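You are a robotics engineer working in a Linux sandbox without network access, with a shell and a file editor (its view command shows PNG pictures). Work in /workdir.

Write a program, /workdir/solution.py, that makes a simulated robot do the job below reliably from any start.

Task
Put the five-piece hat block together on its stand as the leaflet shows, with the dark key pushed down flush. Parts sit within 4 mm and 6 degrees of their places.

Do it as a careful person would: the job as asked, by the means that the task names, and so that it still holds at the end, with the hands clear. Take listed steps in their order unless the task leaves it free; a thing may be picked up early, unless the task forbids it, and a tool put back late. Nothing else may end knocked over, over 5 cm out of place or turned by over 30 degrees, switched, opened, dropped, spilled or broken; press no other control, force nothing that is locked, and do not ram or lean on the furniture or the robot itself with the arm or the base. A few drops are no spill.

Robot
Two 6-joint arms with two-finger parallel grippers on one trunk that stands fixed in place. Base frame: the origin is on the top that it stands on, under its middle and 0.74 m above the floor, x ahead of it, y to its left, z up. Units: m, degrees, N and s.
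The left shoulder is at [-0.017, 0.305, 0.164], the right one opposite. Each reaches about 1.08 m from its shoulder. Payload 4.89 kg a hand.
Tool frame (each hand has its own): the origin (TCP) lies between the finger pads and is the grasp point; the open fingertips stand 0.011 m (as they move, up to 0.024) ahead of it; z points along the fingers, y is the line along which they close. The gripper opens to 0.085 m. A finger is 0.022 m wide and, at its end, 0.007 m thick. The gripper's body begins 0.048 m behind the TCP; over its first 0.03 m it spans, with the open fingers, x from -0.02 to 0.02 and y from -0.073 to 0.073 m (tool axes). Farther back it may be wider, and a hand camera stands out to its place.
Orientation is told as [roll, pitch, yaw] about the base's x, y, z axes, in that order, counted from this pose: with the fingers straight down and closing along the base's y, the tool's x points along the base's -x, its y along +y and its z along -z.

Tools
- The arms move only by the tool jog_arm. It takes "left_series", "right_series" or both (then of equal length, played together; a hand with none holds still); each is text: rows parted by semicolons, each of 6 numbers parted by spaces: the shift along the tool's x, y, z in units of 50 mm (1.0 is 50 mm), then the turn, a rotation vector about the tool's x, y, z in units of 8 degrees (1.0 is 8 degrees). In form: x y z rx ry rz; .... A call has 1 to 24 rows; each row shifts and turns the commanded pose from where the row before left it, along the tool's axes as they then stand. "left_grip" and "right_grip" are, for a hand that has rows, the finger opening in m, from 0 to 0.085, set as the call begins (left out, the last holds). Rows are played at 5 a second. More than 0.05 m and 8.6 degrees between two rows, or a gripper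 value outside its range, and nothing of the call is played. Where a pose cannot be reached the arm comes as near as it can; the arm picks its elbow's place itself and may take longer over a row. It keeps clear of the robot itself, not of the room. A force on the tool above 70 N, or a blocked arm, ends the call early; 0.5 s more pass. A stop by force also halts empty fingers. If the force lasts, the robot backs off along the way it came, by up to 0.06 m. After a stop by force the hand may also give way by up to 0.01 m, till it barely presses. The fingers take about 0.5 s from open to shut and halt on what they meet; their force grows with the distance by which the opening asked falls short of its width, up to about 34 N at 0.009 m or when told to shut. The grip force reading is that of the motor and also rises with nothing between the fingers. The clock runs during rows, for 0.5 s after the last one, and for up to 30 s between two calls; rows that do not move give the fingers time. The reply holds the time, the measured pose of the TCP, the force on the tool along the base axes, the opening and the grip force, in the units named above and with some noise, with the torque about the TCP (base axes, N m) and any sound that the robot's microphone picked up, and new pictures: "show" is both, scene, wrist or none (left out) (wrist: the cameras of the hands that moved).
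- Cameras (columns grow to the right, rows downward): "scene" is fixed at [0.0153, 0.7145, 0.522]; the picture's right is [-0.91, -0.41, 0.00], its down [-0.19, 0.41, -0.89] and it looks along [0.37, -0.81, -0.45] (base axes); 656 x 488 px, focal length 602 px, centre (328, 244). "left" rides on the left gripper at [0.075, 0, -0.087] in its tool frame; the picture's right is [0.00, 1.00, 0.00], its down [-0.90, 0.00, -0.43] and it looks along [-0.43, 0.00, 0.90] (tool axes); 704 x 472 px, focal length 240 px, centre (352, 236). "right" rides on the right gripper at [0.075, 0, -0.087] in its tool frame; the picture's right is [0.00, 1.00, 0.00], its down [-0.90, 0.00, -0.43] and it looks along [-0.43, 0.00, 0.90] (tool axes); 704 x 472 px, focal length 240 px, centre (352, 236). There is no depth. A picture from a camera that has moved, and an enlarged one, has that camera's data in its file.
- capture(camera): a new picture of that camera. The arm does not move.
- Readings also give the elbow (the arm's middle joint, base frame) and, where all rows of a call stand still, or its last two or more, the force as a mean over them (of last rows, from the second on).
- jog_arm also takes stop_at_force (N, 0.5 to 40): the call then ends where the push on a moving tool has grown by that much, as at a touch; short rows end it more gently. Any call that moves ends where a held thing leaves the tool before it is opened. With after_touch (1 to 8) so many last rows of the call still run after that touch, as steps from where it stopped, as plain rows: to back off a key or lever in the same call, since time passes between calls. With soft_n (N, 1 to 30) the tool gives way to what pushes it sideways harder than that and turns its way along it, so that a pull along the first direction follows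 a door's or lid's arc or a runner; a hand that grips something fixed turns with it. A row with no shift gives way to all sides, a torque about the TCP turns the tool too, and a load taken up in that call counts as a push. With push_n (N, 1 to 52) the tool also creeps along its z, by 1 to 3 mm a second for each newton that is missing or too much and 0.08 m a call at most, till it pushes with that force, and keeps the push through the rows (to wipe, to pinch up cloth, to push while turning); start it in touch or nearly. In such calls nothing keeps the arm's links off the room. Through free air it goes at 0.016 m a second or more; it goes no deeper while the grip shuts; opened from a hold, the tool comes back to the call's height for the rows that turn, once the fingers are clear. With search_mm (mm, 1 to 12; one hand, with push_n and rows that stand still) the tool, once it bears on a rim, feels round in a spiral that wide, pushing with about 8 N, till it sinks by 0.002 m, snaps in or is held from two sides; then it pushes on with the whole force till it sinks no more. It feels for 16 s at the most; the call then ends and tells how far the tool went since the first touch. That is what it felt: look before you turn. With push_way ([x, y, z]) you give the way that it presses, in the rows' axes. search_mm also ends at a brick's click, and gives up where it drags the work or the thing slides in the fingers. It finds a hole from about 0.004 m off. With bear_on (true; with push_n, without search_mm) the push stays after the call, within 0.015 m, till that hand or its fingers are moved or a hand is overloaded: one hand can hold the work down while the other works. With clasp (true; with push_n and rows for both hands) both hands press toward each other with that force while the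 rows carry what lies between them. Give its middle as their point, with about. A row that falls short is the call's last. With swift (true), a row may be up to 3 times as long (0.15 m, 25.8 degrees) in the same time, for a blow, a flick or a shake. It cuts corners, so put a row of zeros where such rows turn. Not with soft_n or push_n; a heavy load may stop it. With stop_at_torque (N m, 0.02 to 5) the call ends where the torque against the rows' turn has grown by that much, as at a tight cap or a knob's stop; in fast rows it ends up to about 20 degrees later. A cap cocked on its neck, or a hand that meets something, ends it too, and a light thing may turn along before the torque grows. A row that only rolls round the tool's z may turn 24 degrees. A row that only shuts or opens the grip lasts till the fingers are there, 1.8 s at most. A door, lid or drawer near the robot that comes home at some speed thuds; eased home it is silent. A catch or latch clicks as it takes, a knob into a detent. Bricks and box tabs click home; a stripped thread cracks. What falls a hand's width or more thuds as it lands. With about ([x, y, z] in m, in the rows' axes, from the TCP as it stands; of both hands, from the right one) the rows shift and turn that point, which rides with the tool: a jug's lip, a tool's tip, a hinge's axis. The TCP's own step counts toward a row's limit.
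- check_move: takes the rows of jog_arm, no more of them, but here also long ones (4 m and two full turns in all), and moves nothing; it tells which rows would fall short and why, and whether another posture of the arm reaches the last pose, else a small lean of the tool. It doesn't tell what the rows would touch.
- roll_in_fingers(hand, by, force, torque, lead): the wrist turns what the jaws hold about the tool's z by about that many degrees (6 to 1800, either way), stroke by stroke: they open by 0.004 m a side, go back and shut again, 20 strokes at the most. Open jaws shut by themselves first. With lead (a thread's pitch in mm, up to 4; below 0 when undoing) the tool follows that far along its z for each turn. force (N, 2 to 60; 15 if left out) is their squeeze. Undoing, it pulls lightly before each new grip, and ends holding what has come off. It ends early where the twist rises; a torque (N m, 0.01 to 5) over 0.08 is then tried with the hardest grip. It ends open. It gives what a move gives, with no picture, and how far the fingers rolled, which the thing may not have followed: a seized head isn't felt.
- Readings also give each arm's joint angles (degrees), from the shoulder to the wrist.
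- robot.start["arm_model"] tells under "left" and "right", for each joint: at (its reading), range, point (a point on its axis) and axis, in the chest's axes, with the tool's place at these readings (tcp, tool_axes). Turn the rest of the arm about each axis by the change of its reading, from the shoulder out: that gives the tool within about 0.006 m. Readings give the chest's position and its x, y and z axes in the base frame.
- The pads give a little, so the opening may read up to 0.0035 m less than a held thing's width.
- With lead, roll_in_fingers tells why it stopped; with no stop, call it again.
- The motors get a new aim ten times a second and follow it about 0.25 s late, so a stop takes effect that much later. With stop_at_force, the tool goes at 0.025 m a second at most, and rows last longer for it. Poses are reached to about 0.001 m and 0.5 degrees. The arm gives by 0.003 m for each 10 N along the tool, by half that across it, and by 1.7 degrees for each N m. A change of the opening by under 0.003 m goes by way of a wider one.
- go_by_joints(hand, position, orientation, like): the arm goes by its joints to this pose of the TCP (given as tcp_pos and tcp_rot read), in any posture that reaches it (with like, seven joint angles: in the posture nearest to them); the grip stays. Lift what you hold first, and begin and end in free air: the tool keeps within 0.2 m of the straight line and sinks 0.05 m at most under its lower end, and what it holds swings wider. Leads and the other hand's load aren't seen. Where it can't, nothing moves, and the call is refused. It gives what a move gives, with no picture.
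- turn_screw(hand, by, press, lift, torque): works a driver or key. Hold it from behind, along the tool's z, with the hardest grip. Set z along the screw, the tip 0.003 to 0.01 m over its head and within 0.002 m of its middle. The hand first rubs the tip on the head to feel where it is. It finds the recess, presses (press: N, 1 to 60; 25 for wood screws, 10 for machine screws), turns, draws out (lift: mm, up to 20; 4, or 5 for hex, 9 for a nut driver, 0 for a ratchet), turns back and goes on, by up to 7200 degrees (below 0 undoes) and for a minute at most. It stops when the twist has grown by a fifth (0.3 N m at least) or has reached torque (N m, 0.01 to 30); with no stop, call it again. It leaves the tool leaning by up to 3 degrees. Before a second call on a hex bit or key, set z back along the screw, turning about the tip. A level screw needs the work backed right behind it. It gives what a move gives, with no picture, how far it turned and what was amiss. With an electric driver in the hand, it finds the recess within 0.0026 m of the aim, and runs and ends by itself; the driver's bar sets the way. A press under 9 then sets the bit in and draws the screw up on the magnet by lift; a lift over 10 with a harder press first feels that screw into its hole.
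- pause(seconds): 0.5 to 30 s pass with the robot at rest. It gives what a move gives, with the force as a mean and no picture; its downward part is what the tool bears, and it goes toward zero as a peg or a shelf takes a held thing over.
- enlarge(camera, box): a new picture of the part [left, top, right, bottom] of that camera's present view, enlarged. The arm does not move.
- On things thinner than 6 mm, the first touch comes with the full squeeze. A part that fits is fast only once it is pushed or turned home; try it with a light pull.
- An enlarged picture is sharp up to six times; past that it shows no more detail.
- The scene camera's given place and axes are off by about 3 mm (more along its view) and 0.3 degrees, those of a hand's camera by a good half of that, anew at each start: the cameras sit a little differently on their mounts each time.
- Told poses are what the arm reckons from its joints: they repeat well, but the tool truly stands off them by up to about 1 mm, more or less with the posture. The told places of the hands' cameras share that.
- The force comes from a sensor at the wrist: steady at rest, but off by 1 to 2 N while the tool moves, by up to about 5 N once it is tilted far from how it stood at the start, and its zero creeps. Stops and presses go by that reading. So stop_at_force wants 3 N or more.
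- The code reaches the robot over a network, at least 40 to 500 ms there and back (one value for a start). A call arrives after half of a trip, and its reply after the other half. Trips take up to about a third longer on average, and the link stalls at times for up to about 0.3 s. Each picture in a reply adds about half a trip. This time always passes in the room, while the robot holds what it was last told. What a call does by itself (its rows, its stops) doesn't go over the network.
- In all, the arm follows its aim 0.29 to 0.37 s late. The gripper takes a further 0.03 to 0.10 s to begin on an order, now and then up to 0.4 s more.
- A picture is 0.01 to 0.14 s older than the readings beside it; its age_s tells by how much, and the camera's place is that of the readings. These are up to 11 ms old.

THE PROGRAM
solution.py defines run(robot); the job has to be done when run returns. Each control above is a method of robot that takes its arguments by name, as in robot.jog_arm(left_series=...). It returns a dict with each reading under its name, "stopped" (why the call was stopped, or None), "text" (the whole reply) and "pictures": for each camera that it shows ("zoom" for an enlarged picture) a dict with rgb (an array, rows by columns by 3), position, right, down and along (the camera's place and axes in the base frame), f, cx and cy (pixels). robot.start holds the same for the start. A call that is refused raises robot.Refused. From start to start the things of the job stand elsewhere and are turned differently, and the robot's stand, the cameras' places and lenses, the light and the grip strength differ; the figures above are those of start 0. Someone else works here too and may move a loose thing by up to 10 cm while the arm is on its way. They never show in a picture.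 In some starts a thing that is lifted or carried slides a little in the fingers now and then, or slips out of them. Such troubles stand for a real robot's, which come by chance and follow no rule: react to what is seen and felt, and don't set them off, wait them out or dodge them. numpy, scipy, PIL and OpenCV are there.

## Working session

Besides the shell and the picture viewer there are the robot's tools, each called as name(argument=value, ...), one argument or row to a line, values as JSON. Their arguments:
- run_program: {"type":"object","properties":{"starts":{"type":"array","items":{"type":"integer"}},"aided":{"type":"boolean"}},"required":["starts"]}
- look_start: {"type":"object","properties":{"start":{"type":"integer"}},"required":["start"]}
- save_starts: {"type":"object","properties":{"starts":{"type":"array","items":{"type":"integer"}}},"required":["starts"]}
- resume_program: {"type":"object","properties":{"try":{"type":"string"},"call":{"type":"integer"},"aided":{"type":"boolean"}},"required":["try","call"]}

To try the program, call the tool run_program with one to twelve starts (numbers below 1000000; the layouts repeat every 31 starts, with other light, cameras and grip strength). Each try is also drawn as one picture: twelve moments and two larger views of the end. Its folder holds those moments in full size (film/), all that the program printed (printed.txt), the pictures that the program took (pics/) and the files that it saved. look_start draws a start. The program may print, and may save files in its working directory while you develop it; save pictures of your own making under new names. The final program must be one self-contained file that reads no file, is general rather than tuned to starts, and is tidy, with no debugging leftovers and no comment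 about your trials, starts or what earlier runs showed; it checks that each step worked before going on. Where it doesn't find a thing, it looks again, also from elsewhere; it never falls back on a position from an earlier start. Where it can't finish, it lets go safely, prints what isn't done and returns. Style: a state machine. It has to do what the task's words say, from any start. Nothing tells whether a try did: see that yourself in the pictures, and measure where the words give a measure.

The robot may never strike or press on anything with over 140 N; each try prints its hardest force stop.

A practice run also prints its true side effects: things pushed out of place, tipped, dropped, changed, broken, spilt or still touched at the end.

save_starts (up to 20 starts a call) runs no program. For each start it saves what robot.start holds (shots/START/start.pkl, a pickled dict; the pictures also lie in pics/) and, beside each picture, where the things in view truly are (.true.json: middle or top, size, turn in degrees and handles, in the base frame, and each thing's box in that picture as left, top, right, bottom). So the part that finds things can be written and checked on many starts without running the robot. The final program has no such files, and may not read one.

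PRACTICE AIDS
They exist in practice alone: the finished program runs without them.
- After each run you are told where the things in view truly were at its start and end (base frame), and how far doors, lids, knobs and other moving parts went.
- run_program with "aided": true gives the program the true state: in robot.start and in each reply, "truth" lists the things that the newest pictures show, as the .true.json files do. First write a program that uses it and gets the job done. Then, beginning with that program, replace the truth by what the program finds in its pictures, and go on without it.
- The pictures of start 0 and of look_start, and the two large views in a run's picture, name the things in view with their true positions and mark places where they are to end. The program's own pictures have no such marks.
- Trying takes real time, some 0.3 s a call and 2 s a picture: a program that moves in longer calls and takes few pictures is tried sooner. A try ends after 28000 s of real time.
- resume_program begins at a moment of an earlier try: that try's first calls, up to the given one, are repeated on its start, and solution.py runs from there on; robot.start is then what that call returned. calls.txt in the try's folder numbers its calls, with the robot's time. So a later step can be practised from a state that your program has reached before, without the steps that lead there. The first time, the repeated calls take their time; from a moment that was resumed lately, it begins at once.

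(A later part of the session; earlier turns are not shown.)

```bash
cd /workdir && cat src/e_find.py src/f_cell.py
```

```text
# ---------------------------------------------------------------------------------------------
# Finding and measuring things
# ---------------------------------------------------------------------------------------------

# How far a thing may be from where it is thought to be: mm along x, y, z and degrees about them.
FREE, KNOWN, SEATED = (20, 20, 10, 10, 10, 20), (4, 4, 1, 0.5, 0.5, 3), (2, 2, 0.5, 0.3, 0.3, 2)
FLAT, STILL = (20, 20, 0.1, 0.03, 0.03, 20), (4, 4, 0.1, 0.03, 0.03, 1)
IN_FINGERS = (1.2, 0.6, 3, 1.5, 2, 0.8)


def visible_edges(part, view, others):
    """Indices of the part's edge points that nothing hides in the view."""
    seen = part.shape.edges_seen_from(apply(inverse(part.pose), view.eye))
    seen = seen[view.shows(apply(part.pose, part.shape.points[seen]))]
    for other in others:
        if other is not part and other.pose is not None and len(seen):
            seen = seen[~other.hides(apply(part.pose, part.shape.points[seen]), view.eye)]
    return seen


def match_edges(part, seen, view, camera, reach):
    """For edge points of the part, the best picture edge across each within about the reach.

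    Returns the points, the direction in space in which each is measured, how far the picture edge
    lies that way, the size of a pixel there and a weight from 0 to 1.
    """
    points = apply(part.pose, part.shape.points[seen])
    local = apply(inverse(camera), points)
    tangents = part.shape.tangents[seen] @ (camera[:3, :3].T @ part.pose[:3, :3]).T
    plane = np.cross(local, tangents)
    facing = np.linalg.norm(plane, axis=1) / np.linalg.norm(local, axis=1)
    normals = unit(plane[:, :2])
    pixel = local[:, 2] / view.focal * np.linalg.norm(plane[:, :2], axis=1) / (np.linalg.norm(plane, axis=1) + 1e-12) + 1e-9
    spread = np.hypot(reach / pixel, 0.5).clip(0, 20)[:, None]
    steps = np.arange(-1, 1.001, 1 / np.ceil(4 * np.median(spread) + 3)) * (2 * np.median(spread) + 1.5)
    u, v = (view.middle + view.focal * local[:, :2] / local[:, 2:]).T[..., None] + normals.T[..., None] * steps
    field = sample(view.edges, u, v)
    power = field[..., 0] * (normals[:, :1] ** 2 - normals[:, 1:] ** 2) + field[..., 1] * 2 * normals[:, :1] * normals[:, 1:]
    aligned = (power / (np.linalg.norm(field, axis=2) + 1e-6)).clip(0)[:, 1:-1]
    before, here, after = power[:, :-2], power[:, 1:-1], power[:, 2:]
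    offsets = steps[1:-1] + (steps[1] - steps[0]) * ((after - before) / (2 * (2 * here - before - after) + 1e-6)).clip(-0.5, 0.5)
    weights = ((here >= before) & (here > after)) * aligned ** 2 * here.clip(0) / (here.clip(0) + 1) * np.exp(-0.5 * (offsets / spread) ** 2)
    best = np.arange(len(seen)), weights.argmax(1)
    directions = unit(plane) @ camera[:3, :3].T * np.sign(dot(plane[:, :2], normals))[:, None]
    return points, directions, offsets[best] * pixel, pixel, weights[best], facing


def fit(freedom, views, others=(), reaches=(8, 6, 4, 3, 2, 1.5, 1, 0.7, 0.5), riders=()):
    """Move parts till their edges lie on those of the pictures; the cameras may give a little too.

    freedom maps each part to how far it may be off: (x, y, z in mm, turns about x, y, z), along
    the base's axes or along those given after it. The riders move as one with the last part.
    Returns for each part the share of its edges in view that the pictures confirm, and how many
    metres of edge are in view.
    """
    parts, starts = list(freedom), [part.pose for part in freedom]
    bodies = [*enumerate(parts), *((len(parts) - 1, rider) for rider in riders)]
    scale = np.array([MM] * 3 + [np.radians(1)] * 3)
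    priors = []
    for spread, *axes in freedom.values():
        frame = np.kron(np.eye(2), axes[0][:3, :3] if axes else np.eye(3))
        priors.append(frame @ np.diag((scale * spread) ** -2.0) @ frame.T)
    priors += [np.diag((scale * (1.5, 1.5, 1.5, 0.2, 0.2, 0.2)) ** -2.0)] * len(views)
    cameras, seen = [view.pose for view in views], {}
    for step, reach in enumerate(reaches):
        matrix = block_diag(*priors)
        pull = matrix @ np.concatenate([twist_between(part.pose, start, part.shape.centre) for part, start in zip(parts, starts)]
                                       + [twist_between(camera, view.pose) for camera, view in zip(cameras, views)])
        found = np.zeros((len(parts), 2))
        pivots = [part.centre for part in parts]
        for (i, part), (k, view) in itertools.product(bodies, enumerate(views)):
            if step % 3 == 0:
                seen[part, k] = visible_edges(part, view, {*parts, *others})
            edges = seen[part, k]
            if len(edges) < 4:
                continue
            points, directions, offsets, pixel, weights, facing = match_edges(part, edges, view, cameras[k], reach * MM)
            lengths = part.shape.spacing * part.shape.showing[edges] * facing * np.minimum(1, 1.5 * MM / pixel)
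            found[i] += lengths @ weights, lengths.sum()
            weights = weights * lengths / 0.008 / ((0.4 * pixel) ** 2 + (0.3 * MM) ** 2 + (0.3 * reach * MM) ** 2)
            rows = np.c_[directions, np.cross(points - pivots[i], directions), -directions, np.cross(directions, points - view.eye)]
            slots = np.r_[6 * i + np.arange(6), 6 * (len(parts) + k) + np.arange(6)]
            matrix[np.ix_(slots, slots)] += rows.T @ (rows * weights[:, None])
            pull[slots] += rows.T @ (weights * offsets)
        twists = np.linalg.solve(matrix, pull).reshape(-1, 6)
        for i, part in bodies:
            part.pose = nudged(part.pose, twists[i], pivots[i])
        cameras = [nudged(camera, twist, camera[:3, 3]) for camera, twist in zip(cameras, twists[len(parts):])]
    return {part: (shown / (length + 0.02), length) for part, (shown, length) in zip(parts, found)}


def hanging(tool):
    """The frame at the TCP whose y axis is that of the fingers and whose z axis points down."""
    across = unit(np.cross(tool[:3, 1], -UP))
    return pose_of(tool[:3, 3], np.stack([across, tool[:3, 1], np.cross(across, tool[:3, 1])], 1))


def slid_pose(part, tool, view, others):
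    """The pose of a held part: as before, unless the view clearly shows that it has slid."""
    frame, others, ranked = hanging(tool), [other for other in others if other is not part], []
    for x, z, angle in itertools.product((0, -8, 8), (0, 10, 20), (0, -12, 12)):
        start = frame @ shift(x * MM, 0, z * MM) @ turn("y", angle) @ inverse(frame) @ part.pose
        trial = Part(part.shape, start)
        share, _ = fit({trial: (IN_FINGERS, frame)}, [view], others, (6, 5, 4, 3, 2, 1.5, 1, 0.7))[trial]
        distance, angle = gap(part.pose, trial.pose, apply(inverse(part.pose), tool[:3, 3]))
        ranked.append((share - 2 * distance - 0.002 * angle - 0.06 * bool(ranked), trial.pose if ranked else start))
    return max(ranked, key=lambda entry: entry[0])[1]


def colour_of(part, views, others):
    """The redness and the yellowness of what the pictures show where the part should be."""
    inner = apply(part.pose, part.shape.centre + 0.5 * (part.shape.skin - part.shape.centre))
    colours = [np.full((1, 3), 128)]
    for view in views:
        points = inner[view.shows(inner)]
        for other in others:
            points = points[~other.hides(points, view.eye)]
        pixels = view.project(points).round().astype(int)
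        colours.append(view.rgb[pixels[:, 1], pixels[:, 0]])
    red, green, blue = np.vstack(colours).T
    return np.median((red - green) / (red - blue + 1).clip(1)), np.median((green - blue) / (green + 20))


class Search:
    """Looks for a shape anywhere in a region, in every way that it can stand or lie."""

    def __init__(self, views, known):
        self.views, self.known, self.random = views, known, np.random.default_rng(0)
        self.ridges, self.masks, self.maps = [], [], {}
        for view in views:
            mask = cv2.resize(np.uint8(np.isinf(view.robot_depth)), view.size, interpolation=cv2.INTER_NEAREST)
            ridges = view.ridges()
            for part in known:
                corners = apply(inverse(view.pose) @ part.pose, part.shape.corners)
                if part.shape.height > 0.04 and corners[:, 2].min() > 0.01:
                    outline = cv2.convexHull(np.int32(view.project(apply(part.pose, part.shape.corners)).clip(-5000, 5000)))
                    cv2.fillConvexPoly(mask, outline, 0)
                    cv2.polylines(mask, [outline], True, 0, 2)
                seen = visible_edges(part, view, ())
                ends = part.shape.points[seen, None] + part.shape.tangents[seen, None] * part.shape.spacing * np.array([[-0.6], [0.6]])
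                claimed = cv2.polylines(np.zeros_like(mask), np.int32(view.project(apply(part.pose, ends)).round()), False, 1, 4)
                ridges[claimed > 0] *= 0.2
            self.ridges.append(ridges * mask[..., None])
            self.masks.append(mask.astype(np.float32))

    def blurred(self, k, tolerance):
        if (k, tolerance) not in self.maps:
            view = self.views[k]
            sigma = max(0.8, tolerance * view.focal / (1.1 * view.eye[2]))
            field = cv2.GaussianBlur(self.ridges[k], (0, 0), sigma) * sigma * 2.5
            field /= np.linalg.norm(field, axis=2, keepdims=True).clip(0.8)
            self.maps[k, tolerance] = np.dstack([field * self.masks[k][..., None], self.masks[k]]).astype(np.float32)
        return self.maps[k, tolerance]

    def support(self, shape, turns, places, tolerance, count):
        """For each pose, the share of the shape's edges that have picture edges near them."""
        some = np.searchsorted(np.cumsum(shape.showing), (np.arange(count) + self.random.random(count)) / count * shape.showing.sum())
        points, tangents, first, second = (np.float32(a[some]) for a in (shape.points, shape.tangents, shape.first, shape.second))
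        found, shown = np.zeros((2, len(places)))
        for k, view in enumerate(self.views):
            within = np.flatnonzero(view.shows(places + turns @ shape.centre) | (shape.radius > 0.1))
            for batch in np.array_split(within, len(within) // 500 + 1) if len(within) else ():
                eyes = np.float32(np.einsum("nij,ni->nj", turns[batch], view.eye - places[batch]))
                front, back = eyes @ first.T > dot(first, points), eyes @ second.T > dot(second, points)
                seen = (shape.convex[some] & (front != back)) | (shape.sharp[some] & front & back)
                axes = np.float32(view.pose[:3, :3].T @ turns[batch]).transpose(1, 0, 2)
                x, y, z = axes @ points.T + np.float32(apply(inverse(view.pose), places[batch])).T[..., None]
                dx, dy, dz = axes @ tangents.T
                z = 1 / z.clip(0.02)
                x, y = x * z, y * z
                dx, dy = dx - x * dz, dy - y * dz
                middle = np.float32(view.middle)
                field = sample(self.blurred(k, tolerance), x * float(view.focal) + middle[0], y * float(view.focal) + middle[1])
                along = (field[..., 0] * (dy * dy - dx * dx) - 2 * field[..., 1] * dx * dy) / (dx * dx + dy * dy + 1e-9)
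                worth = np.minimum(1, (view.focal * z[:, 0] / 600) ** 2) / seen.sum(1).clip(4)
                found[batch] += (along * seen).sum(1) * worth
                shown[batch] += (field[..., 2] * seen).sum(1) * worth
        return found / (shown + 1)

    def brass(self, shape, turns, places, tolerance, count):
        """For each pose of the peg, how much its axis shows the colour of brass."""
        points = places[:, None] + turns[:, None, :, 2] * np.linspace(0.1, 0.9, 5)[:, None] * shape.height
        found, shown = np.zeros((2, len(places)))
        for view, mask in zip(self.views, self.masks):
            brass = cv2.GaussianBlur((view.yellow * 4 - 1.4).clip(0, 1) * mask, (0, 0), 0.4 * tolerance * view.focal / view.eye[2])
            for batch in np.array_split(np.arange(len(places)), len(places) // 20000 + 1):
                pixels = view.project(points[batch])
                found[batch] += sample(brass, pixels[..., 0], pixels[..., 1]).mean(1)
                shown[batch] += sample(mask, pixels[..., 0], pixels[..., 1]).mean(1)
        return found / (shown + 1)

    def candidates(self, shape, low, high, wanted):
        grid = float(np.clip(shape.radius / 3.5, 0.008, 0.018))
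        spots = np.mgrid[low[0]:high[0]:grid, low[1]:high[1]:grid].reshape(2, -1).T
        ground = np.full(len(spots), BOARD / 2)
        for stand in (thing for thing in self.known if thing.shape is STAND and shape not in FLAT_ON_TABLE):
            ground[STAND.solids[0].distance(apply(inverse(stand.pose), np.c_[spots, ground])) < 0] = PLATEAU
        turns, places = [], []
        for rest in shape.rests:
            corners = apply(rest, shape.corners - shape.centre)
            twinned = any(abs((rest @ twin @ rest.T)[0, 0] + 1) < 0.01 and (rest @ twin @ rest.T)[2, 2] > 0.99 for twin in shape.twins)
            for heading in np.arange(0, 180 if twinned else 360, 360 if shape is PEG and rest[2, 2] > 0.9 else 20):
                axes = (turn("z", heading) @ rest)[:3, :3]
                turns.append(np.broadcast_to(axes, (len(spots), 3, 3)))
                places.append(np.c_[spots, ground - corners[:, 2].min()] - axes @ shape.centre)
        turns, places = np.concatenate(turns), np.concatenate(places)
        for tolerance, count, keep, brood in ((0.008, 40, 3000, 4), (0.008, 100, 1500, 6), (0.005, 100, 800, 8), (0.005, 120, 400, 10),
                                              (0.003, 140, 300, 10), (0.003, 140, 300, 0)):
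            score = (self.brass if shape is PEG else self.support)(shape, turns, places, tolerance, count)
            centres = places + turns @ shape.centre
            order = np.argsort(-score)[:20 * keep]
            cells = np.round(centres[order, :2] / 0.03) @ (1, 1000)
            sort = np.argsort(cells, kind="stable")
            rank = np.empty(len(order))
            rank[sort] = np.arange(len(order)) - np.searchsorted(cells[sort], cells[sort])
            order = order[rank < keep / 25][:keep]
            turns, centres = turns[order], centres[order]
            if brood:
                wobble = self.random.normal(size=(brood, len(order), 6)) * (np.arange(brood) > 0)[:, None, None]
                wobble = wobble.reshape(-1, 6) * tolerance * np.r_[0.6, 0.6, 0.3, np.array([0.3, 0.3, 0.7]) / shape.radius]
                turns = Rotation.from_rotvec(wobble[:, 3:]).as_matrix() @ np.tile(turns, (brood, 1, 1))
                centres = np.tile(centres, (brood, 1)) + wobble[:, :3]
            places = centres - turns @ shape.centre
        best = []
        for axes, place in zip(turns, places):
            part = Part(shape, pose_of(place, axes))
            if len(best) < wanted and not any(part.like(other, 0.015, 25) for other in best):
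                best.append(part)
        return best

    def best(self, shape, low, high):
        """The pose at which the shape is seen most surely, and how surely, from 0 to 1."""
< truncated lines 235-306 >
...p.clip(grip, 0, WIDE_OPEN))
        for first in range(0, len(poses), 24):
            reply = self.robot.jog_arm(**{f"{self.hand}_series": self.rows_to(poses[first:first + 24])}, **options)
            self.read(reply)
            if reply["stopped"]:
                return reply["stopped"]
            distance, angle = gap(self.pose, poses[first:first + 24][-1])
            if "push_n" not in options and (distance > 0.012 or angle > 3):
                return "the arm fell short"
        return None

    def line(self, goal, step=0.02, **options):
        distance, angle = gap(self.pose, goal)
        return self.play(straight(self.pose, goal, int(max(distance / step, angle / 4)) + 1), **options)

    def rest(self, rows=2, **options):
        return self.play([self.pose] * rows, **options)

    def settle(self, goal):
        """Take out the last fraction of a millimetre."""
        for _ in range(3):
            distance, angle = gap(self.pose, goal)
            if distance < 0.25 * MM and angle < 0.15:
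                return
            if self.line(goal, step=0.005):
                raise Setback(f"the {self.hand} arm could not get to its pose")

    def travel(self, route):
        """Follow a list of joint waypoints, easing in and out of each leg."""
        pace = 0.6 if self.load else 1.0
        for start, end in zip(route, route[1:]):
            poses = self.model.tool(np.linspace(start, end, 25))
            distance, angle = np.max([gap(a, b) for a, b in zip(poses, poses[1:])], 0) * 24
            rows = int(max(distance / 0.038, angle / 6, np.abs(end - start).max() / 8) / pace) + 3
            speed = np.minimum(np.minimum(np.arange(1, rows + 1), np.arange(rows, 0, -1)), 3)
            stopped = self.play(list(self.model.tool(start + np.outer(np.cumsum(speed) / speed.sum(), end - start))))
            if stopped:
                raise Setback(f"the {self.hand} arm was stopped on its way: {stopped}")


class Cell:
    """Both arms and the things on the table: plans motions that keep clear, and takes pictures."""

    def __init__(self, robot):
        self.robot = robot
        self.arms = [Arm(robot, hand) for hand in HANDS]
        self.things = []
        self.ceiling = 0.28     # the height below which unknown things may stand
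        self.random = np.random.default_rng(0)

    def other(self, arm):
        return self.arms[self.arms[0] is arm]

    def besides(self, part):
        """The things whose places are known, but for the part."""
        return [thing for thing in self.things if thing is not part and thing.pose is not None]

    def is_free(self, arm, joints, slack=0.015, width=None, holding=None, touching=(), resting_on=None):
        """Whether the arm keeps clear of everything at these rows of joint angles.

        slack: the distance kept by hand and load; holding: (part, grasp) in place of the present
        load; touching: parts that the hand may touch; resting_on: things that the load may touch,
        in which case it may touch the table too and keeps no distance from the rest.
        """
        joints = np.atleast_2d(joints)
        if not arm.model.allows(joints).all():
            return False
        part, grasp = holding or (arm.load, arm.grasp)
        tools = arm.model.tool(joints)
        _, upper, outer = arm.model.body(joints)
        bulk = np.concatenate(arm.model.body(joints, bulky=True), 1)
        hand = carried_balls(tools, hand_balls(arm.width if width is None else width))
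        load = carried_balls(tools @ grasp, np.pad(part.shape.skin, ((0, 0), (0, 1)))) if part else hand[:, :0]
        links, ends, skin = bulk.reshape(-1, 4), hand.reshape(-1, 4), load.reshape(-1, 4)
        if resting_on is None:
            ends = np.vstack([ends, skin])
        if lowest_of(ends) < self.ceiling + slack or lowest_of(outer) < self.ceiling + 0.025:
            return False
        for thing in self.besides(part):
            if thing not in touching and thing.distance(ends[:, :3], ends[:, 3], slack) < slack:
                return False
            if resting_on is not None and thing not in resting_on and thing.distance(skin[:, :3], within=0) < -0.002:
                return False
            nearest = thing.distance(links[:, :3], links[:, 3], 0.006)
            if nearest < 0.006 and nearest < self.shoulder_gap(arm, thing):
                return False

        other = self.other(arm).balls(bulky=True)
        fixed, spare = np.vstack([MAST, other]), np.clip(slack - 0.004, 0.003, 0.011)
        if ball_gap(np.concatenate([upper, outer], 1).reshape(-1, 4), MAST) < spare or ball_gap(links, other) < spare:
            return False
        if ball_gap(ends, fixed) < spare + 0.005 or (part and ball_gap(skin, fixed) < 0):
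            return False
        front = np.concatenate([hand, load], 1)
        return all(ball_gap(front[k], bulk[k, :TRUNK_BALLS]) > spare
                   and ball_gap(outer[k, -8:], np.vstack([bulk[k, :TRUNK_BALLS - 3], upper[k]])) > 0.012
                   and ball_gap(front[k], np.vstack([upper[k], outer[k, :9]])) > 0.012 for k in range(0, len(joints), 2))

    @staticmethod
    def shoulder_gap(arm, thing):
        """How near the shoulder is to a thing now; it may always stay that near."""
        root, upper, _ = arm.model.body(arm.joints, bulky=True)
        balls = np.vstack([root[0], upper[0, :2]])
        return thing.distance(balls[:, :3], balls[:, 3], 0.01) - 0.3 * MM

    def line_is_free(self, arm, start, end, **how):
        distance, angle = gap(start, end)
        joints = arm.model.joints([start, *straight(start, end, int(max(distance / 0.01, angle / 3)) + 1)])
        return np.abs(np.diff(joints, axis=0)).max() < 15 and self.is_free(arm, joints, **how)

    def leg_is_free(self, arm, start, end, **how):
        if not np.isfinite([start, end]).all():
            return False
        steps = int(max(gap(*arm.model.tool([start, end]))[0] / 0.012, np.abs(end - start).max() / 3)) + 2
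        rows = np.linspace(start, end, steps)[1:]       # wherever the arm is, it may leave
        return self.is_free(arm, rows[::-5], **how) and self.is_free(arm, rows, **how)

    def backed_off(self, arm, pose, way, distances, **how):
        """The nearest of some poses along a line at which the arm is in free air, or None."""
        for distance in distances:
            if self.is_free(arm, arm.model.joints(pose_of(way * distance) @ pose), **how):
                return pose_of(way * distance) @ pose
        return None

    def route(self, arm, goal, start=None, **how):
        """Joint waypoints that lead to the goal without touching anything, or None."""
        start = arm.joints if start is None else start
        ends = arm.model.tool([start, goal])
        if not self.is_free(arm, goal, **how) or self.base_turn(arm, start[0], goal[0]) != goal[0]:
            return None
        lowest = 0 if arm.load or "holding" in how else 0.2
        ways = [[start, goal]] if ends[:, 2, 3].min() >= lowest else []
        for height in max(lowest, ends[:, 2, 3].max()) + np.array([0, 0.03, 0.06, 0.1, 0.16, 0.25]):
            raised = arm.model.joints([shift(z=height - end[2, 3]) @ end for end in ends])
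            ways.append([start, *raised, goal])
        for way in ways:
            way = [start] + [b for a, b in zip(way, way[1:]) if not np.abs(b - a).max() < 0.05]
            if all(self.leg_is_free(arm, a, b, **how) for a, b in zip(way, way[1:])):
                return way
        return self.detour(arm, start, goal, **how) if self.is_free(arm, start, **how) else None

    def detour(self, arm, start, goal, **how):
        """A route found by growing a tree of free legs from either end till the two meet, or None."""
        trees = [[start]], [[goal]]
        for k in range(80):
            own, opposite = trees[k % 2], trees[1 - k % 2]
            target = start + (goal - start) * self.random.random() + self.random.normal((0, -8, -10, -10, 0, 0), (12, 20, 25, 25, 15, 20))
            branch = min(own, key=lambda branch: np.linalg.norm(branch[-1] - target))
            tip = branch[-1] + (target - branch[-1]) * min(1, self.random.uniform(10, 60) / np.abs(target - branch[-1]).max())
            if self.leg_is_free(arm, branch[-1], tip, **how):
                own.append([*branch, tip])
                meeting = min(opposite, key=lambda branch: np.linalg.norm(branch[-1] - tip))
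                if self.leg_is_free(arm, tip, meeting[-1], **how):
                    return self.shortened(arm, (own[-1] + meeting[::-1])[::-1 if k % 2 else 1], **how)
        return None

    def shortened(self, arm, way, **how):
        """The route without the waypoints that it can do without."""
        for k in range(len(way) - 1, 1, -1):
            if self.leg_is_free(arm, way[0], way[k], **how):
                return [way[0], *self.shortened(arm, way[k:], **how)]
        return way if len(way) < 3 else [way[0], *self.shortened(arm, way[1:], **how)]

    def go(self, arm, pose):
        """Travel to a pose in free air, with less room to spare only where it has to be."""
        for slack in (0.015, 0.008, 0.003):
            route = self.route(arm, arm.model.joints(pose)[0], slack=slack)
            if route:
                return arm.travel(route)
        raise Setback(f"the {arm.hand} arm has no free way")

    def base_turn(self, arm, start, goal):
        """The angle nearest to the goal to which the first joint can turn before the shoulder meets something."""
        turning = np.linspace([start, 0, 0, 0, 0, 0], [goal, 0, 0, 0, 0, 0], int(abs(goal - start)) + 2)
        shoulder = arm.model.body(turning, bulky=True)[1][:, :1]
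        for thing in self.besides(None):
            if thing.distance(shoulder[:, 0, :3], shoulder[:, 0, 3]) < 0.006:
                least = min(0.006, self.shoulder_gap(arm, thing))
                free = [thing.distance(ball[:, :3], ball[:, 3]) > least for ball in shoulder[:len(turning)]]
                turning = turning[:max(1, [*free, False].index(False))]
        return turning[-1, 0]

    def berth(self, arm, posture=OWN_SIDE):
        """The waiting posture, with the first joint turned as far toward it as there is room."""
        base = arm.joints[0]
        beyond = 3 * np.sign(posture[0] - base)
        turned = self.base_turn(arm, base, posture[0] + beyond) - beyond
        return np.array([np.clip(turned, *sorted((base, posture[0]))), *posture[1:]], float)

    def park(self, arm, berth=None):
        """Take the arm to a berth; the other arm makes way if it has to."""
        berth = self.berth(arm) if berth is None else berth
        for mover, goal in ((arm, berth), (self.other(arm), self.berth(self.other(arm))), (arm, berth)):
            if np.abs(arm.joints - berth).max() < 2:
                return
            route = self.route(mover, goal, slack=0.008) or self.route(mover, goal, slack=0.002)
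            if route:
                mover.travel(route)

    def robot_balls(self, without_camera_of=None):
        return np.vstack([MAST, *(arm.balls()[:-2 if arm is without_camera_of else None] for arm in self.arms)])

    def picture(self, arm, around=None):
        """A view from the arm's camera: the whole picture, or an enlargement round some points."""
        balls = self.robot_balls(arm)
        if around is None:
            return View(self.robot.capture(camera=arm.hand)["pictures"][arm.hand], balls)
        local = apply(inverse(arm.pose @ CAMERA), around)
        pixels = (HAND_PICTURE / 2 + arm.focal * local[:, :2] / local[:, 2:].clip(0.02)).clip(0, HAND_PICTURE)
        half = np.array([4 / 3, 1]) * max(45, (np.ptp(pixels, axis=0) / 2 * (3 / 4, 1)).max() + 8)
        half = np.minimum(half, HAND_PICTURE / 2)
        middle = ((pixels.min(0) + pixels.max(0)) / 2).clip(half, HAND_PICTURE - half)
        box = [int(value) for value in (*(middle - half), *(middle + half))]
        return View(self.robot.enlarge(camera=arm.hand, box=box)["pictures"]["zoom"], balls)

    def viewpoint(self, arm, spots, distance, earlier, keep_base=False):
        """A route to where the arm's camera sees the spots well and from a new side, and its merit."""
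        count = 6000 if keep_base else 1200
        dip, bearing, roll = np.radians(self.random.uniform((35, 0, 0), (90, 360, 360), (count, 3))).T
        forward = -np.stack([np.cos(dip) * np.cos(bearing), np.cos(dip) * np.sin(bearing), np.sin(dip)], 1)
        right = unit(np.cross(forward, np.stack([np.cos(roll), np.sin(roll), 0 * roll], 1)))
        cameras = np.tile(np.eye(4), (count, 1, 1))
        eyes = spots[self.random.integers(len(spots), size=count)] - forward * distance * self.random.uniform(0.9, 1.4, (count, 1))
        cameras[:, :3] = np.stack([right, np.cross(forward, right), forward, eyes], 2)
        joints = arm.model.joints(cameras @ turn("x", -16) @ inverse(CAMERA))
        joints = joints[arm.model.allows(joints)]
        if keep_base:
            joints = joints[(np.abs(joints[:, 0] - arm.joints[0]) < 8) & (np.abs(joints[:, 1]) < 42)]
            joints[:, 0] = arm.joints[0]
        tools = arm.model.tool(joints)
        joints = joints[tools[:, 2, 2] < -0.55]
        cameras = arm.model.tool(joints) @ CAMERA

        offsets = spots - cameras[:, None, :3, 3]
        local, rays = offsets @ cameras[:, :3, :3], unit(offsets)
        depth = local[..., 2]
        merit = ((np.abs(local[..., 0]) < 1.2 * depth) & (local[..., 1] > -0.85 * depth) & (local[..., 1] < 0.08 * depth)) * 1.0
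        merit *= np.minimum(1, distance / np.linalg.norm(offsets, axis=2)) ** 2 * (-rays[..., 2] / 0.8).clip(0, 1)
        for view in earlier:
            apart = np.degrees(np.arccos(dot(rays, unit(spots - view.eye)).clip(-1, 1)))
            worth = view.shows(spots) * np.minimum(1, distance / np.linalg.norm(spots - view.eye, axis=1)) ** 2
            merit *= 1 - worth * (1 - 0.65 * np.minimum(1, apart / 45))
        effort = 1 + np.abs(joints - arm.joints) @ (2, 1, 1, 1, 1, 0.7) / 900
        ranked = []
        for k in np.argsort(-merit.sum(1) / effort)[:250]:
            if len(ranked) < 25 and self.is_free(arm, joints[k], slack=0.03):
                eye = cameras[k, :3, 3]
                balls = np.vstack([MAST, self.other(arm).balls(), *(part[0] for part in arm.model.body(joints[k])[:2])])
                along = (rays[k] @ (balls[:, :3] - eye).T).clip(0, np.linalg.norm(offsets[k], axis=1)[:, None])
                hidden = (np.linalg.norm(eye + along[..., None] * rays[k][:, None] - balls[:, :3], axis=2) < balls[:, 3]).any(1)
                for thing in self.besides(None):
                    if thing.distance(spots) > 0:
                        hidden |= thing.hides(spots, eye)
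                ranked.append((-merit[k, ~hidden].sum() / effort[k], k))
        for worth, k in sorted(ranked):
            route = self.route(arm, joints[k]) if worth < 0 else None
            if route:
                return route, -worth
        return None, 0
```

```bash
cd /workdir && sed -n 228,251p src/e_find.py; sed -n 1,62p src/f_cell.py
```

```text
            part = Part(shape, pose_of(place, axes))
            if len(best) < wanted and not any(part.like(other, 0.015, 25) for other in best):
                best.append(part)
        return best

    def best(self, shape, low, high):
        """The pose at which the shape is seen most surely, and how surely, from 0 to 1."""
        found, most = None, 0.0
        for part in self.candidates(shape, low, high, 8):
            if shape in FLAT_ON_TABLE:
                part.pose = pose_of(part.pose[:3, 3] * (1, 1, 0)) @ turn("z", heading_of(part.pose))
            share, length = fit({part: (FLAT if shape in FLAT_ON_TABLE else FREE,)}, self.views, self.known)[part]
            merit = share * length / (length + 6 * shape.radius)
            if merit > most and self.plausible(part):
                found, most = part.pose, merit
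        return found, most

    def plausible(self, part):
        """Whether it has the right colour, rests on something and is not inside another thing."""
        skin = apply(part.pose, part.shape.skin)
        nearest = min((other.distance(skin) for other in self.known), default=1)
        red, yellow = colour_of(part, self.views, self.known)
        coloured = {PEG: yellow > 0.36, KEY: red - yellow > 0.2, SHORT: red - yellow < 0.22, LONG: red - yellow < 0.22}
        return coloured.get(part.shape, True) and nearest > -0.009 and -0.008 < part.lowest and min(nearest, part.lowest) < 0.012


# ---------------------------------------------------------------------------------------------
# Moving
# ---------------------------------------------------------------------------------------------

# The joint angles of an arm that waits, folded up high.
OWN_SIDE, TURNED_BACK = (-45, 0, 30, 30, 90, 0), (80, -15, 50, 35, 90, 0)


class Setback(Exception):
    """A step did not work. The state machine goes on from what it then sees."""


class Arm:
    """One arm's latest readings, what it holds, and its calls to the robot."""

    def __init__(self, robot, hand):
        self.robot, self.hand, self.model = robot, hand, Kinematics(hand)
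        self.focal = robot.start["pictures"][hand]["f"]
        self.load = None        # the part in the fingers
        self.grasp = None       # its pose in the tool frame
        self.read(robot.start)

    def read(self, reply):
        self.pose = pose_of(reply[f"{self.hand}_tcp_pos"]) @ turn("xyz", *reply[f"{self.hand}_tcp_rot"]) @ FINGERS_DOWN
        self.joints = np.delete(np.array(reply[f"{self.hand}_joint angles"], float), 2)
        self.width = float(np.clip(reply[f"{self.hand}_width"], 0, WIDE_OPEN))
        self.force = np.array(reply[f"{self.hand}_contact_force"], float)
        if self.load:
            self.load.pose = self.pose @ self.grasp

    def balls(self, bulky=False):
        links = [part[0] for part in self.model.body(self.joints, bulky)]
        return np.vstack([*links, carried_balls(self.pose, hand_balls(self.width))[0]])

    @contextmanager
    def supposed_at(self, joints):
        """For the time being, think of the arm as being at these joint angles."""
        real = self.joints, self.pose
        self.joints, self.pose = joints, self.model.tool(joints)[0]
        try:
            yield
        finally:
            self.joints, self.pose = real

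    def rows_to(self, poses):
        steps = [inverse(a) @ b for a, b in zip([self.pose, *poses], poses)]
        rows = [np.r_[step[:3, 3] / 0.05, Rotation.from_matrix(step[:3, :3]).as_rotvec(degrees=True) / 8] for step in steps]
        return "; ".join(" ".join(f"{value:.5f}" for value in row) for row in rows)

    def play(self, poses, grip=None, **options):
        """Go through the poses, one a row. Returns why the robot stopped early, if it did."""
        if grip is not None:
            options[f"{self.hand}_grip"] = float(np.clip(grip, 0, WIDE_OPEN))
        for first in range(0, len(poses), 24):
            reply = self.robot.jog_arm(**{f"{self.hand}_series": self.rows_to(poses[first:first + 24])}, **options)
            self.read(reply)
            if reply["stopped"]:
                return reply["stopped"]
            distance, angle = gap(self.pose, poses[first:first + 24][-1])
            if "push_n" not in options and (distance > 0.012 or angle > 3):
```

```bash
cd /workdir && cat src/g_plan.py
```

```text
# ---------------------------------------------------------------------------------------------
# Choosing how to take a part and put it down
# ---------------------------------------------------------------------------------------------

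# Where the fingers may pinch: (point in mm, heading of the tool, thickness in mm, cost).
PINCHES = {
    PEG: [((0, 0, z), heading, 16, cost) for z, cost in ((41, 0), (37, 1), (30, 0), (24, 0), (18, 0))
          for heading in range(0, 360, 30 if z > 30 else 90)],
    COLLAR: [((101 * np.cos(a), 87 * np.sin(a), 18), np.degrees(np.arctan2(101 * np.sin(a), 87 * np.cos(a))) + side, 12,
              0.5 * abs(np.cos(a))) for a in np.radians(range(0, 360, 30)) for side in (90, -90)],
    SHORT: [(point, heading + side, thickness, cost) for side in (0, 180) for point, heading, thickness, cost in (
        ((58, 0, 80), 0, 43, 0), ((59, 0, 62), 0, 43, 0.5), ((61.5, 0, 78), 90, 59, 3.5), ((62.5, 0, 56), 90, 61, 3))],
    LONG: [((x, 50, z), side, 56, cost + abs(x) / 4) for side in (0, 180) for x in (0, -16, 16) for z, cost in ((71, 0), (78, 1))],
    KEY: [((0, 0, z), heading + side, thickness, cost + extra) for side in (0, 180) for z, cost in ((84, 0), (58, 0.5))
          for heading, thickness, extra in ((90, 63, 0), (0, 54, 3))],
}
LEANS = {PEG: (*range(-70, 71, 10), -90, 90), COLLAR: (0,), LONG: range(-40, 41, 10),
         SHORT: range(-110, 111, 10), KEY: range(-110, 111, 10)}
LIFTS = [UP] + [unit(turn("z", heading)[:3, 0] + slope * UP) for slope in (1.2, 0.4) for heading in range(0, 360, 45)]

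# The way into a seat, as offsets (mm) in the seat's frame: it begins in free air, the part is
# aimed at the second point, and it is lowered by touch from the last.
ENTRIES = {
    PEG: [(0, 0, 59), (0, 0, 32), (0, 0, 27)],
    COLLAR: [(0, 0, 50), (0, 0, 16), (0, 0, 9)],
    SHORT: [(-5, 0, 50), (-5, 0, 26), (-4, 0, 3), (0.3, 0, 3)],
    LONG: [(0, 25, 50), (0, 8, 26), (0, 0.4, 21)],
    KEY: [(0, 0, 140), (0, 0, 118), (0, 0, 113)],
}
SET_DOWN = (50, 16, 10)
TABLE_SIDE = 0.5                        # nothing is put farther out than this
LET_GO_ABOVE = {KEY: 0.04}              # the fingers cannot follow it all the way
DEEP_ENOUGH = {PEG: 0.012, KEY: 0.08}   # from this height above its seat it cannot go astray


@dataclass(eq=False)
class Transfer:
    """How one arm takes a part to a seat on the stand, or with no seat to a free spot."""
    arm: Arm
    part: Part
    twin: np.ndarray
    grasp: np.ndarray           # the part's pose in the tool frame
    thickness: float
    goal: np.ndarray
    seat: np.ndarray
    cost: float
    opening: float = None
    hover: np.ndarray = None
    lifted: np.ndarray = None
    origin: np.ndarray = None
    berth: np.ndarray = None    # where the other arm waits
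    given_up: bool = False

    @property
    def pick(self):
        return self.part.pose @ self.twin @ inverse(self.grasp)

    def entry(self, grasp):
        """The tool's poses on the way in."""
        if self.seat is None:
            return [shift(z=height * MM) @ self.goal @ inverse(grasp) for height in SET_DOWN]
        return [self.goal @ pose_of(np.array(offset) * MM) @ inverse(grasp) for offset in ENTRIES[self.part.shape]]


def steepness(tools):
    """How far the fingers are from pointing straight down."""
    return np.degrees(np.arccos(-tools[..., 2, 2].clip(-1, 1)))


def transfers(arm, part, goals):
    """All ways to take the part to one of the goals (pose, seat), the easiest first."""
    shape, options = part.shape, []
    if shape is PEG:    # it is round: roll its frame so that the y axis is level
        part.pose = part.pose @ turn("z", np.degrees(np.arctan2(part.pose[2, 1], part.pose[2, 0])))
    for twin, (point, heading, thickness, cost), lean, beyond in itertools.product(
            shape.twins, PINCHES[shape], LEANS[shape], (8, 3, 0)):
        if beyond < 8 and not (shape is PEG and lean):
            continue
        tool = pose_of(np.array(point) * MM) @ turn("z", heading) @ FINGERS_DOWN @ turn("y", lean)
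        grasp = inverse(tool @ shift(z=beyond * MM - fingertip(thickness * MM)))
        pick = part.pose @ twin @ inverse(grasp)
        if steepness(pick) > 76 or abs(pick[2, 1]) > 0.35:
            continue
        fit_for_seat = point[2] > 30 if shape is PEG else abs(lean) <= 30 and point[2] > shape.height / MM - 45
        for goal, seat in goals:
            steep = max(steepness(pick), steepness(goal @ inverse(grasp)))
            if steep < 76 and (seat is None or fit_for_seat):
                effort = cost + steep / 10 + (8 - beyond) / 3 + 8 * abs(pick[2, 1]) * (shape is PEG)
                options.append(Transfer(arm, part, twin, grasp, thickness * MM, goal, seat, effort))
    if not options:
        return []
    picks = arm.model.joints([option.pick for option in options])
    places = arm.model.joints([option.goal @ inverse(option.grasp) for option in options])
    margin = np.min([picks - JOINT_LOW, JOINT_HIGH - picks, places - JOINT_LOW, JOINT_HIGH - places], (0, 2))
    for option, pick, place, spare in zip(options, picks, places, margin):
        option.cost += np.abs(pick - place).max() / 100 + np.abs(pick - arm.joints).max() / 400 + max(0, 15 - spare) / 8
    return sorted((option for option, spare in zip(options, margin) if spare > 2), key=lambda option: option.cost)


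def way_up(cell, arm, pose, part, grasp, width, slack):
    """The pose in free air to which the hand can draw a part that it has just gripped, or None."""
    loaded = {"width": width, "holding": (part, grasp)}
    skin = apply(pose @ grasp, part.shape.skin)
    beneath = [thing for thing in cell.besides(part) if thing.distance(skin) < 0.004]
    for way in LIFTS:
        lifted = cell.backed_off(arm, pose, way, (0.045, 0.08, 0.13, 0.17), slack=slack + 0.004, **loaded)
        if lifted is not None and cell.line_is_free(arm, pose, lifted, slack=0, resting_on=beneath if way is UP else (), **loaded):
            return lifted
    return None


def can_take(cell, option, slack):
    """Whether the hand gets to the part, round it and away with it; if so, notes how."""
    arm, part, pick = option.arm, option.part, option.pick
    near = min(slack, max(part.lowest, 0.0) / 2 + 0.0015) if part.shape is PEG else slack
    if not cell.is_free(arm, arm.model.joints(pick), slack=near, width=option.thickness, touching=[part]):
        return False
    for spare, slant in itertools.product((0.026, 0.014, 0.009), (0, -35, 35)):
        option.opening = min(WIDE_OPEN, option.thickness + spare)
        hand = carried_balls(pick, hand_balls(option.opening))[0]
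        if part.distance(hand[:, :3], hand[:, 3]) < 0.0025:
            continue
        how = {"width": option.opening, "slack": slack}
        option.hover = cell.backed_off(arm, pick, -(pick @ turn("y", slant))[:3, 2], (0.07, 0.1, 0.14, 0.18), **how | {"slack": slack + 0.004})
        if option.hover is not None and cell.line_is_free(arm, option.hover, pick, touching=[part], **how | {"slack": near}):
            option.lifted = way_up(cell, arm, pick, part, option.grasp, option.thickness, slack)
            return option.lifted is not None and bool(cell.route(arm, arm.model.joints(option.hover)[0], **how))
    return False


def can_put(cell, option, grasp):
    """Whether the hand gets the part into its goal and can let go there."""
    arm, part, entry = option.arm, option.part, option.entry(grasp)
    last = option.goal @ inverse(grasp)
    if option.seat is not None:
        last = shift(z=LET_GO_ABOVE.get(part.shape, 0)) @ last
    fixed = [thing for thing in cell.things if thing.seat is not None or thing.shape in FLAT_ON_TABLE]
    how = {"slack": 0.001, "width": option.thickness + 0.012, "holding": (part, grasp)}
    return (cell.is_free(arm, arm.model.joints(entry[0]), slack=0.01, width=option.thickness, holding=(part, grasp))
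            and cell.line_is_free(arm, entry[1], last, resting_on=fixed, **how)
            and cell.line_is_free(arm, entry[0], entry[1], resting_on=fixed, **how)
            and cell.line_is_free(arm, last, last @ shift(z=-0.07), resting_on=cell.things, **how))


def plan_transfer(cell, arm, part, goals, useful=lambda option: True):
    """The easiest transfer that is free from end to end and leads on, or None."""
    options, useless = transfers(arm, part, goals), set()
    for slack in (0.008, 0.003):
        taken, failures = {}, 0
        for option in options:
            if id(option.grasp) not in taken:
                taken[id(option.grasp)] = option if can_take(cell, option, slack) else None
            first = taken[id(option.grasp)]
            if first is None or id(option.goal) in useless or not can_put(cell, option, option.grasp):
                continue
            option.opening, option.hover, option.lifted = first.opening, first.hover, first.lifted
            lifted, gate = arm.model.joints([option.lifted, option.entry(option.grasp)[0]])
            if cell.route(arm, gate, start=lifted, width=option.thickness, holding=(part, option.grasp), slack=slack):
                if useful(option):
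                    return option
                useless.add(id(option.goal))
            failures += 1
            if failures == 10:
                break
    return None


@dataclass(eq=False)
class Tipping:
    """How one arm stands up a long piece that lies on its side, which is too wide to be gripped.

    The fingertips press on its upper side, close to its foot, and roll it over the edge below.
    """
    arm: Arm
    part: Part
    side: int                   # which way round the hand is
    lag: float                  # how far the hand leans toward the crown at first
    opening: float = 0.036
    hover: np.ndarray = None
    berth: np.ndarray = None

    @property
    def sense(self):
        """1 if the piece lies on its flat side, -1 if on its round one."""
        return np.sign(self.part.pose[2, 1])

    def rolled(self, angle):
        edge = shift(y=0.051 - 0.029 * self.sense)
        return self.part.pose @ edge @ turn("x", -self.sense * angle) @ inverse(edge)

    def tool(self, angle, depth=0.0):
        """The tool's pose when the piece has rolled so far, with the fingertips so deep in its side."""
        x, z = self.side * UP, np.array([0, -self.sense, 0])
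        spot = shift(y=0.050 + (0.028 - depth) * self.sense, z=0.007) @ turn("x", self.sense * (self.lag + 0.45 * angle))
        corner = shift(x=0.011 * self.side, z=fingertip(self.opening))
        return self.rolled(angle) @ spot @ pose_of(axes=np.stack([x, np.cross(z, x), z], 1)) @ inverse(corner)


@dataclass(eq=False)
class Shove:
    """How one arm slides a lying long piece toward its crown, to make room at its foot."""
    arm: Arm
    part: Part
    side: int
    distance: float
    opening: float = WIDE_OPEN
    hover: np.ndarray = None
    berth: np.ndarray = None

    def tool(self, travel):
        """The tool's pose when both fingers have pushed the foot so far."""
        ahead = unit(self.part.pose[:3, 2] * (1, 1, 0))
        place = self.part.pose[:3, 3] * (1, 1, 0) + ahead * (travel - 0.011) + UP * (self.part.lowest + 0.018 + fingertip(self.opening))
        return pose_of(place, np.stack([self.side * ahead, self.side * np.cross(ahead, UP), -UP], 1))


def path_is_free(cell, move, path):
    """Whether the hand can get to the first of these poses and go through the others."""
    joints = move.arm.model.joints(path)
    move.hover = path[0]
    return (cell.is_free(move.arm, joints, slack=0.002, width=move.opening, touching=[move.part])
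            and np.abs(np.diff(joints, axis=0)).max() < 30 and cell.route(move.arm, joints[0], slack=0.008, width=move.opening))


def roll_for(cell, arm, part, level):
    """A tipping for which there is room, onto a level place if that is asked for, or None."""
    others = [thing for thing in cell.besides(part) if thing.shape is not PIECE_BOARD]
    for lag, side in itertools.product((5, 15, 28), (1, -1)):
        tipping = Tipping(arm, part, side, lag)
        if level and ground_under(cell, apply(tipping.rolled(90), LONG.skin)) is None:
            return None
        if any(thing.distance(apply(shift(z=0.006) @ tipping.rolled(angle), LONG.skin)) < 0.003 for thing in others for angle in (60, 90)):
            return None
        path = [shift(z=0.06) @ tipping.tool(0), *map(tipping.tool, range(0, 76, 5))]
        if path_is_free(cell, tipping, path + [path[-1] @ shift(z=-back) for back in (0.03, 0.06, 0.09)]):
            return tipping
    return None


def shove_for(cell, arm, part):
    """A shove after which the piece can be tipped, or None."""
    for distance, side in itertools.product((0.03, 0.05, 0.075), (1, -1)):
        shove = Shove(arm, part, side, distance)
        goal = shove.tool(distance) @ inverse(shove.tool(0)) @ part.pose
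        skin = apply(shift(z=0.004) @ goal, LONG.skin)
        if np.abs(skin[:, 1]).max() > TABLE_SIDE + 0.03 or any(thing.distance(skin) < 0.001 for thing in cell.besides(part)):
            return None
        path = [shove.tool(travel) for travel in np.linspace(-0.012, distance, 8)]
        if path_is_free(cell, shove, [shift(z=0.07) @ path[0], shift(z=0.035) @ path[0], *path, shift(z=0.07) @ path[-1]]):
            with supposing({part: goal}):
                if roll_for(cell, arm, part, level=True):
                    return shove
    return None


def plan_tipping(cell, arm, part):
    """The next move in standing up a long piece, or None."""
    return roll_for(cell, arm, part, level=True) or shove_for(cell, arm, part) or roll_for(cell, arm, part, level=False)


def lies_flat(part):
    return part.shape is LONG and tilt_of(part.pose) > 60


def levelled(axes):
    """The nearest attitude in which one of the three axes is vertical."""
    most = np.abs(axes[2]).argmax()
    return pose_of(axes=Rotation.align_vectors([UP], [axes[:, most] * np.sign(axes[2, most])])[0].as_matrix() @ axes)


def ground_under(cell, points):
    """The height of the level place that lies under all the points, or None if a board's edge is there."""
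    boards = [thing for thing in cell.besides(None) if thing.shape in BOARDS]
    outside = [(np.abs(apply(inverse(board.pose), points)[:, :2]) - board.shape.corners[:, :2].max(0)).max(1) for board in boards]
    if any(edge.max() > -0.006 and edge.min() < 0.008 for edge in outside):
        return None
    return BOARD * any(edge.max() < 0 for edge in outside)


def free_spots(cell, part, attitude, count=30):
    """Goals at which the part could rest in this attitude on a level place, with room all round."""
    rest = attitude @ pose_of(-part.shape.centre)
    rest = shift(z=-apply(rest, part.shape.corners)[:, 2].min()) @ rest
    spots = []
    for x, y, heading in cell.random.uniform((0.12, -0.47, 0), (0.62, 0.47, 360), (900, 3)):
        pose = shift(x, y) @ turn("z", heading) @ rest
        corners = apply(pose, part.shape.corners)
        if np.abs(corners[:, 1]).max() > TABLE_SIDE or cdist(np.abs(corners[:, :2]), [np.abs(SHOULDER[:2])]).min() < 0.225:
            continue
        ground = ground_under(cell, corners[corners[:, 2] < BOARD + 0.002])
        if ground is None:
            continue
        pose = shift(z=ground) @ pose
        skin = apply(pose, part.shape.skin)
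        sockets = [COLLAR_BOARD.solids[-1].distance(apply(inverse(thing.pose), skin)).min()
                   for thing in cell.besides(part) if thing.shape is COLLAR_BOARD]
        room = min(thing.distance(skin, within=0.07) for thing in cell.besides(part) if thing.shape not in BOARDS)
        if min([room, *sockets]) > 0.02:
            spots.append((np.linalg.norm(apply(pose, part.shape.centre) - part.centre) / 10 - room, pose))
    spots.sort(key=lambda spot: spot[0] + cell.random.uniform(0, 0.04))
    return [(pose, None) for _, pose in spots[:count]]


@contextmanager
def supposing(poses):
    """For the time being, think of the parts as being at these poses, or as gone."""
    real = {part: (part.pose, part.seat) for part in poses}
    for part, pose in poses.items():
        part.pose, part.seat = pose, None
    try:
        yield
    finally:
        for part, (pose, seat) in real.items():
            part.pose, part.seat = pose, seat
```

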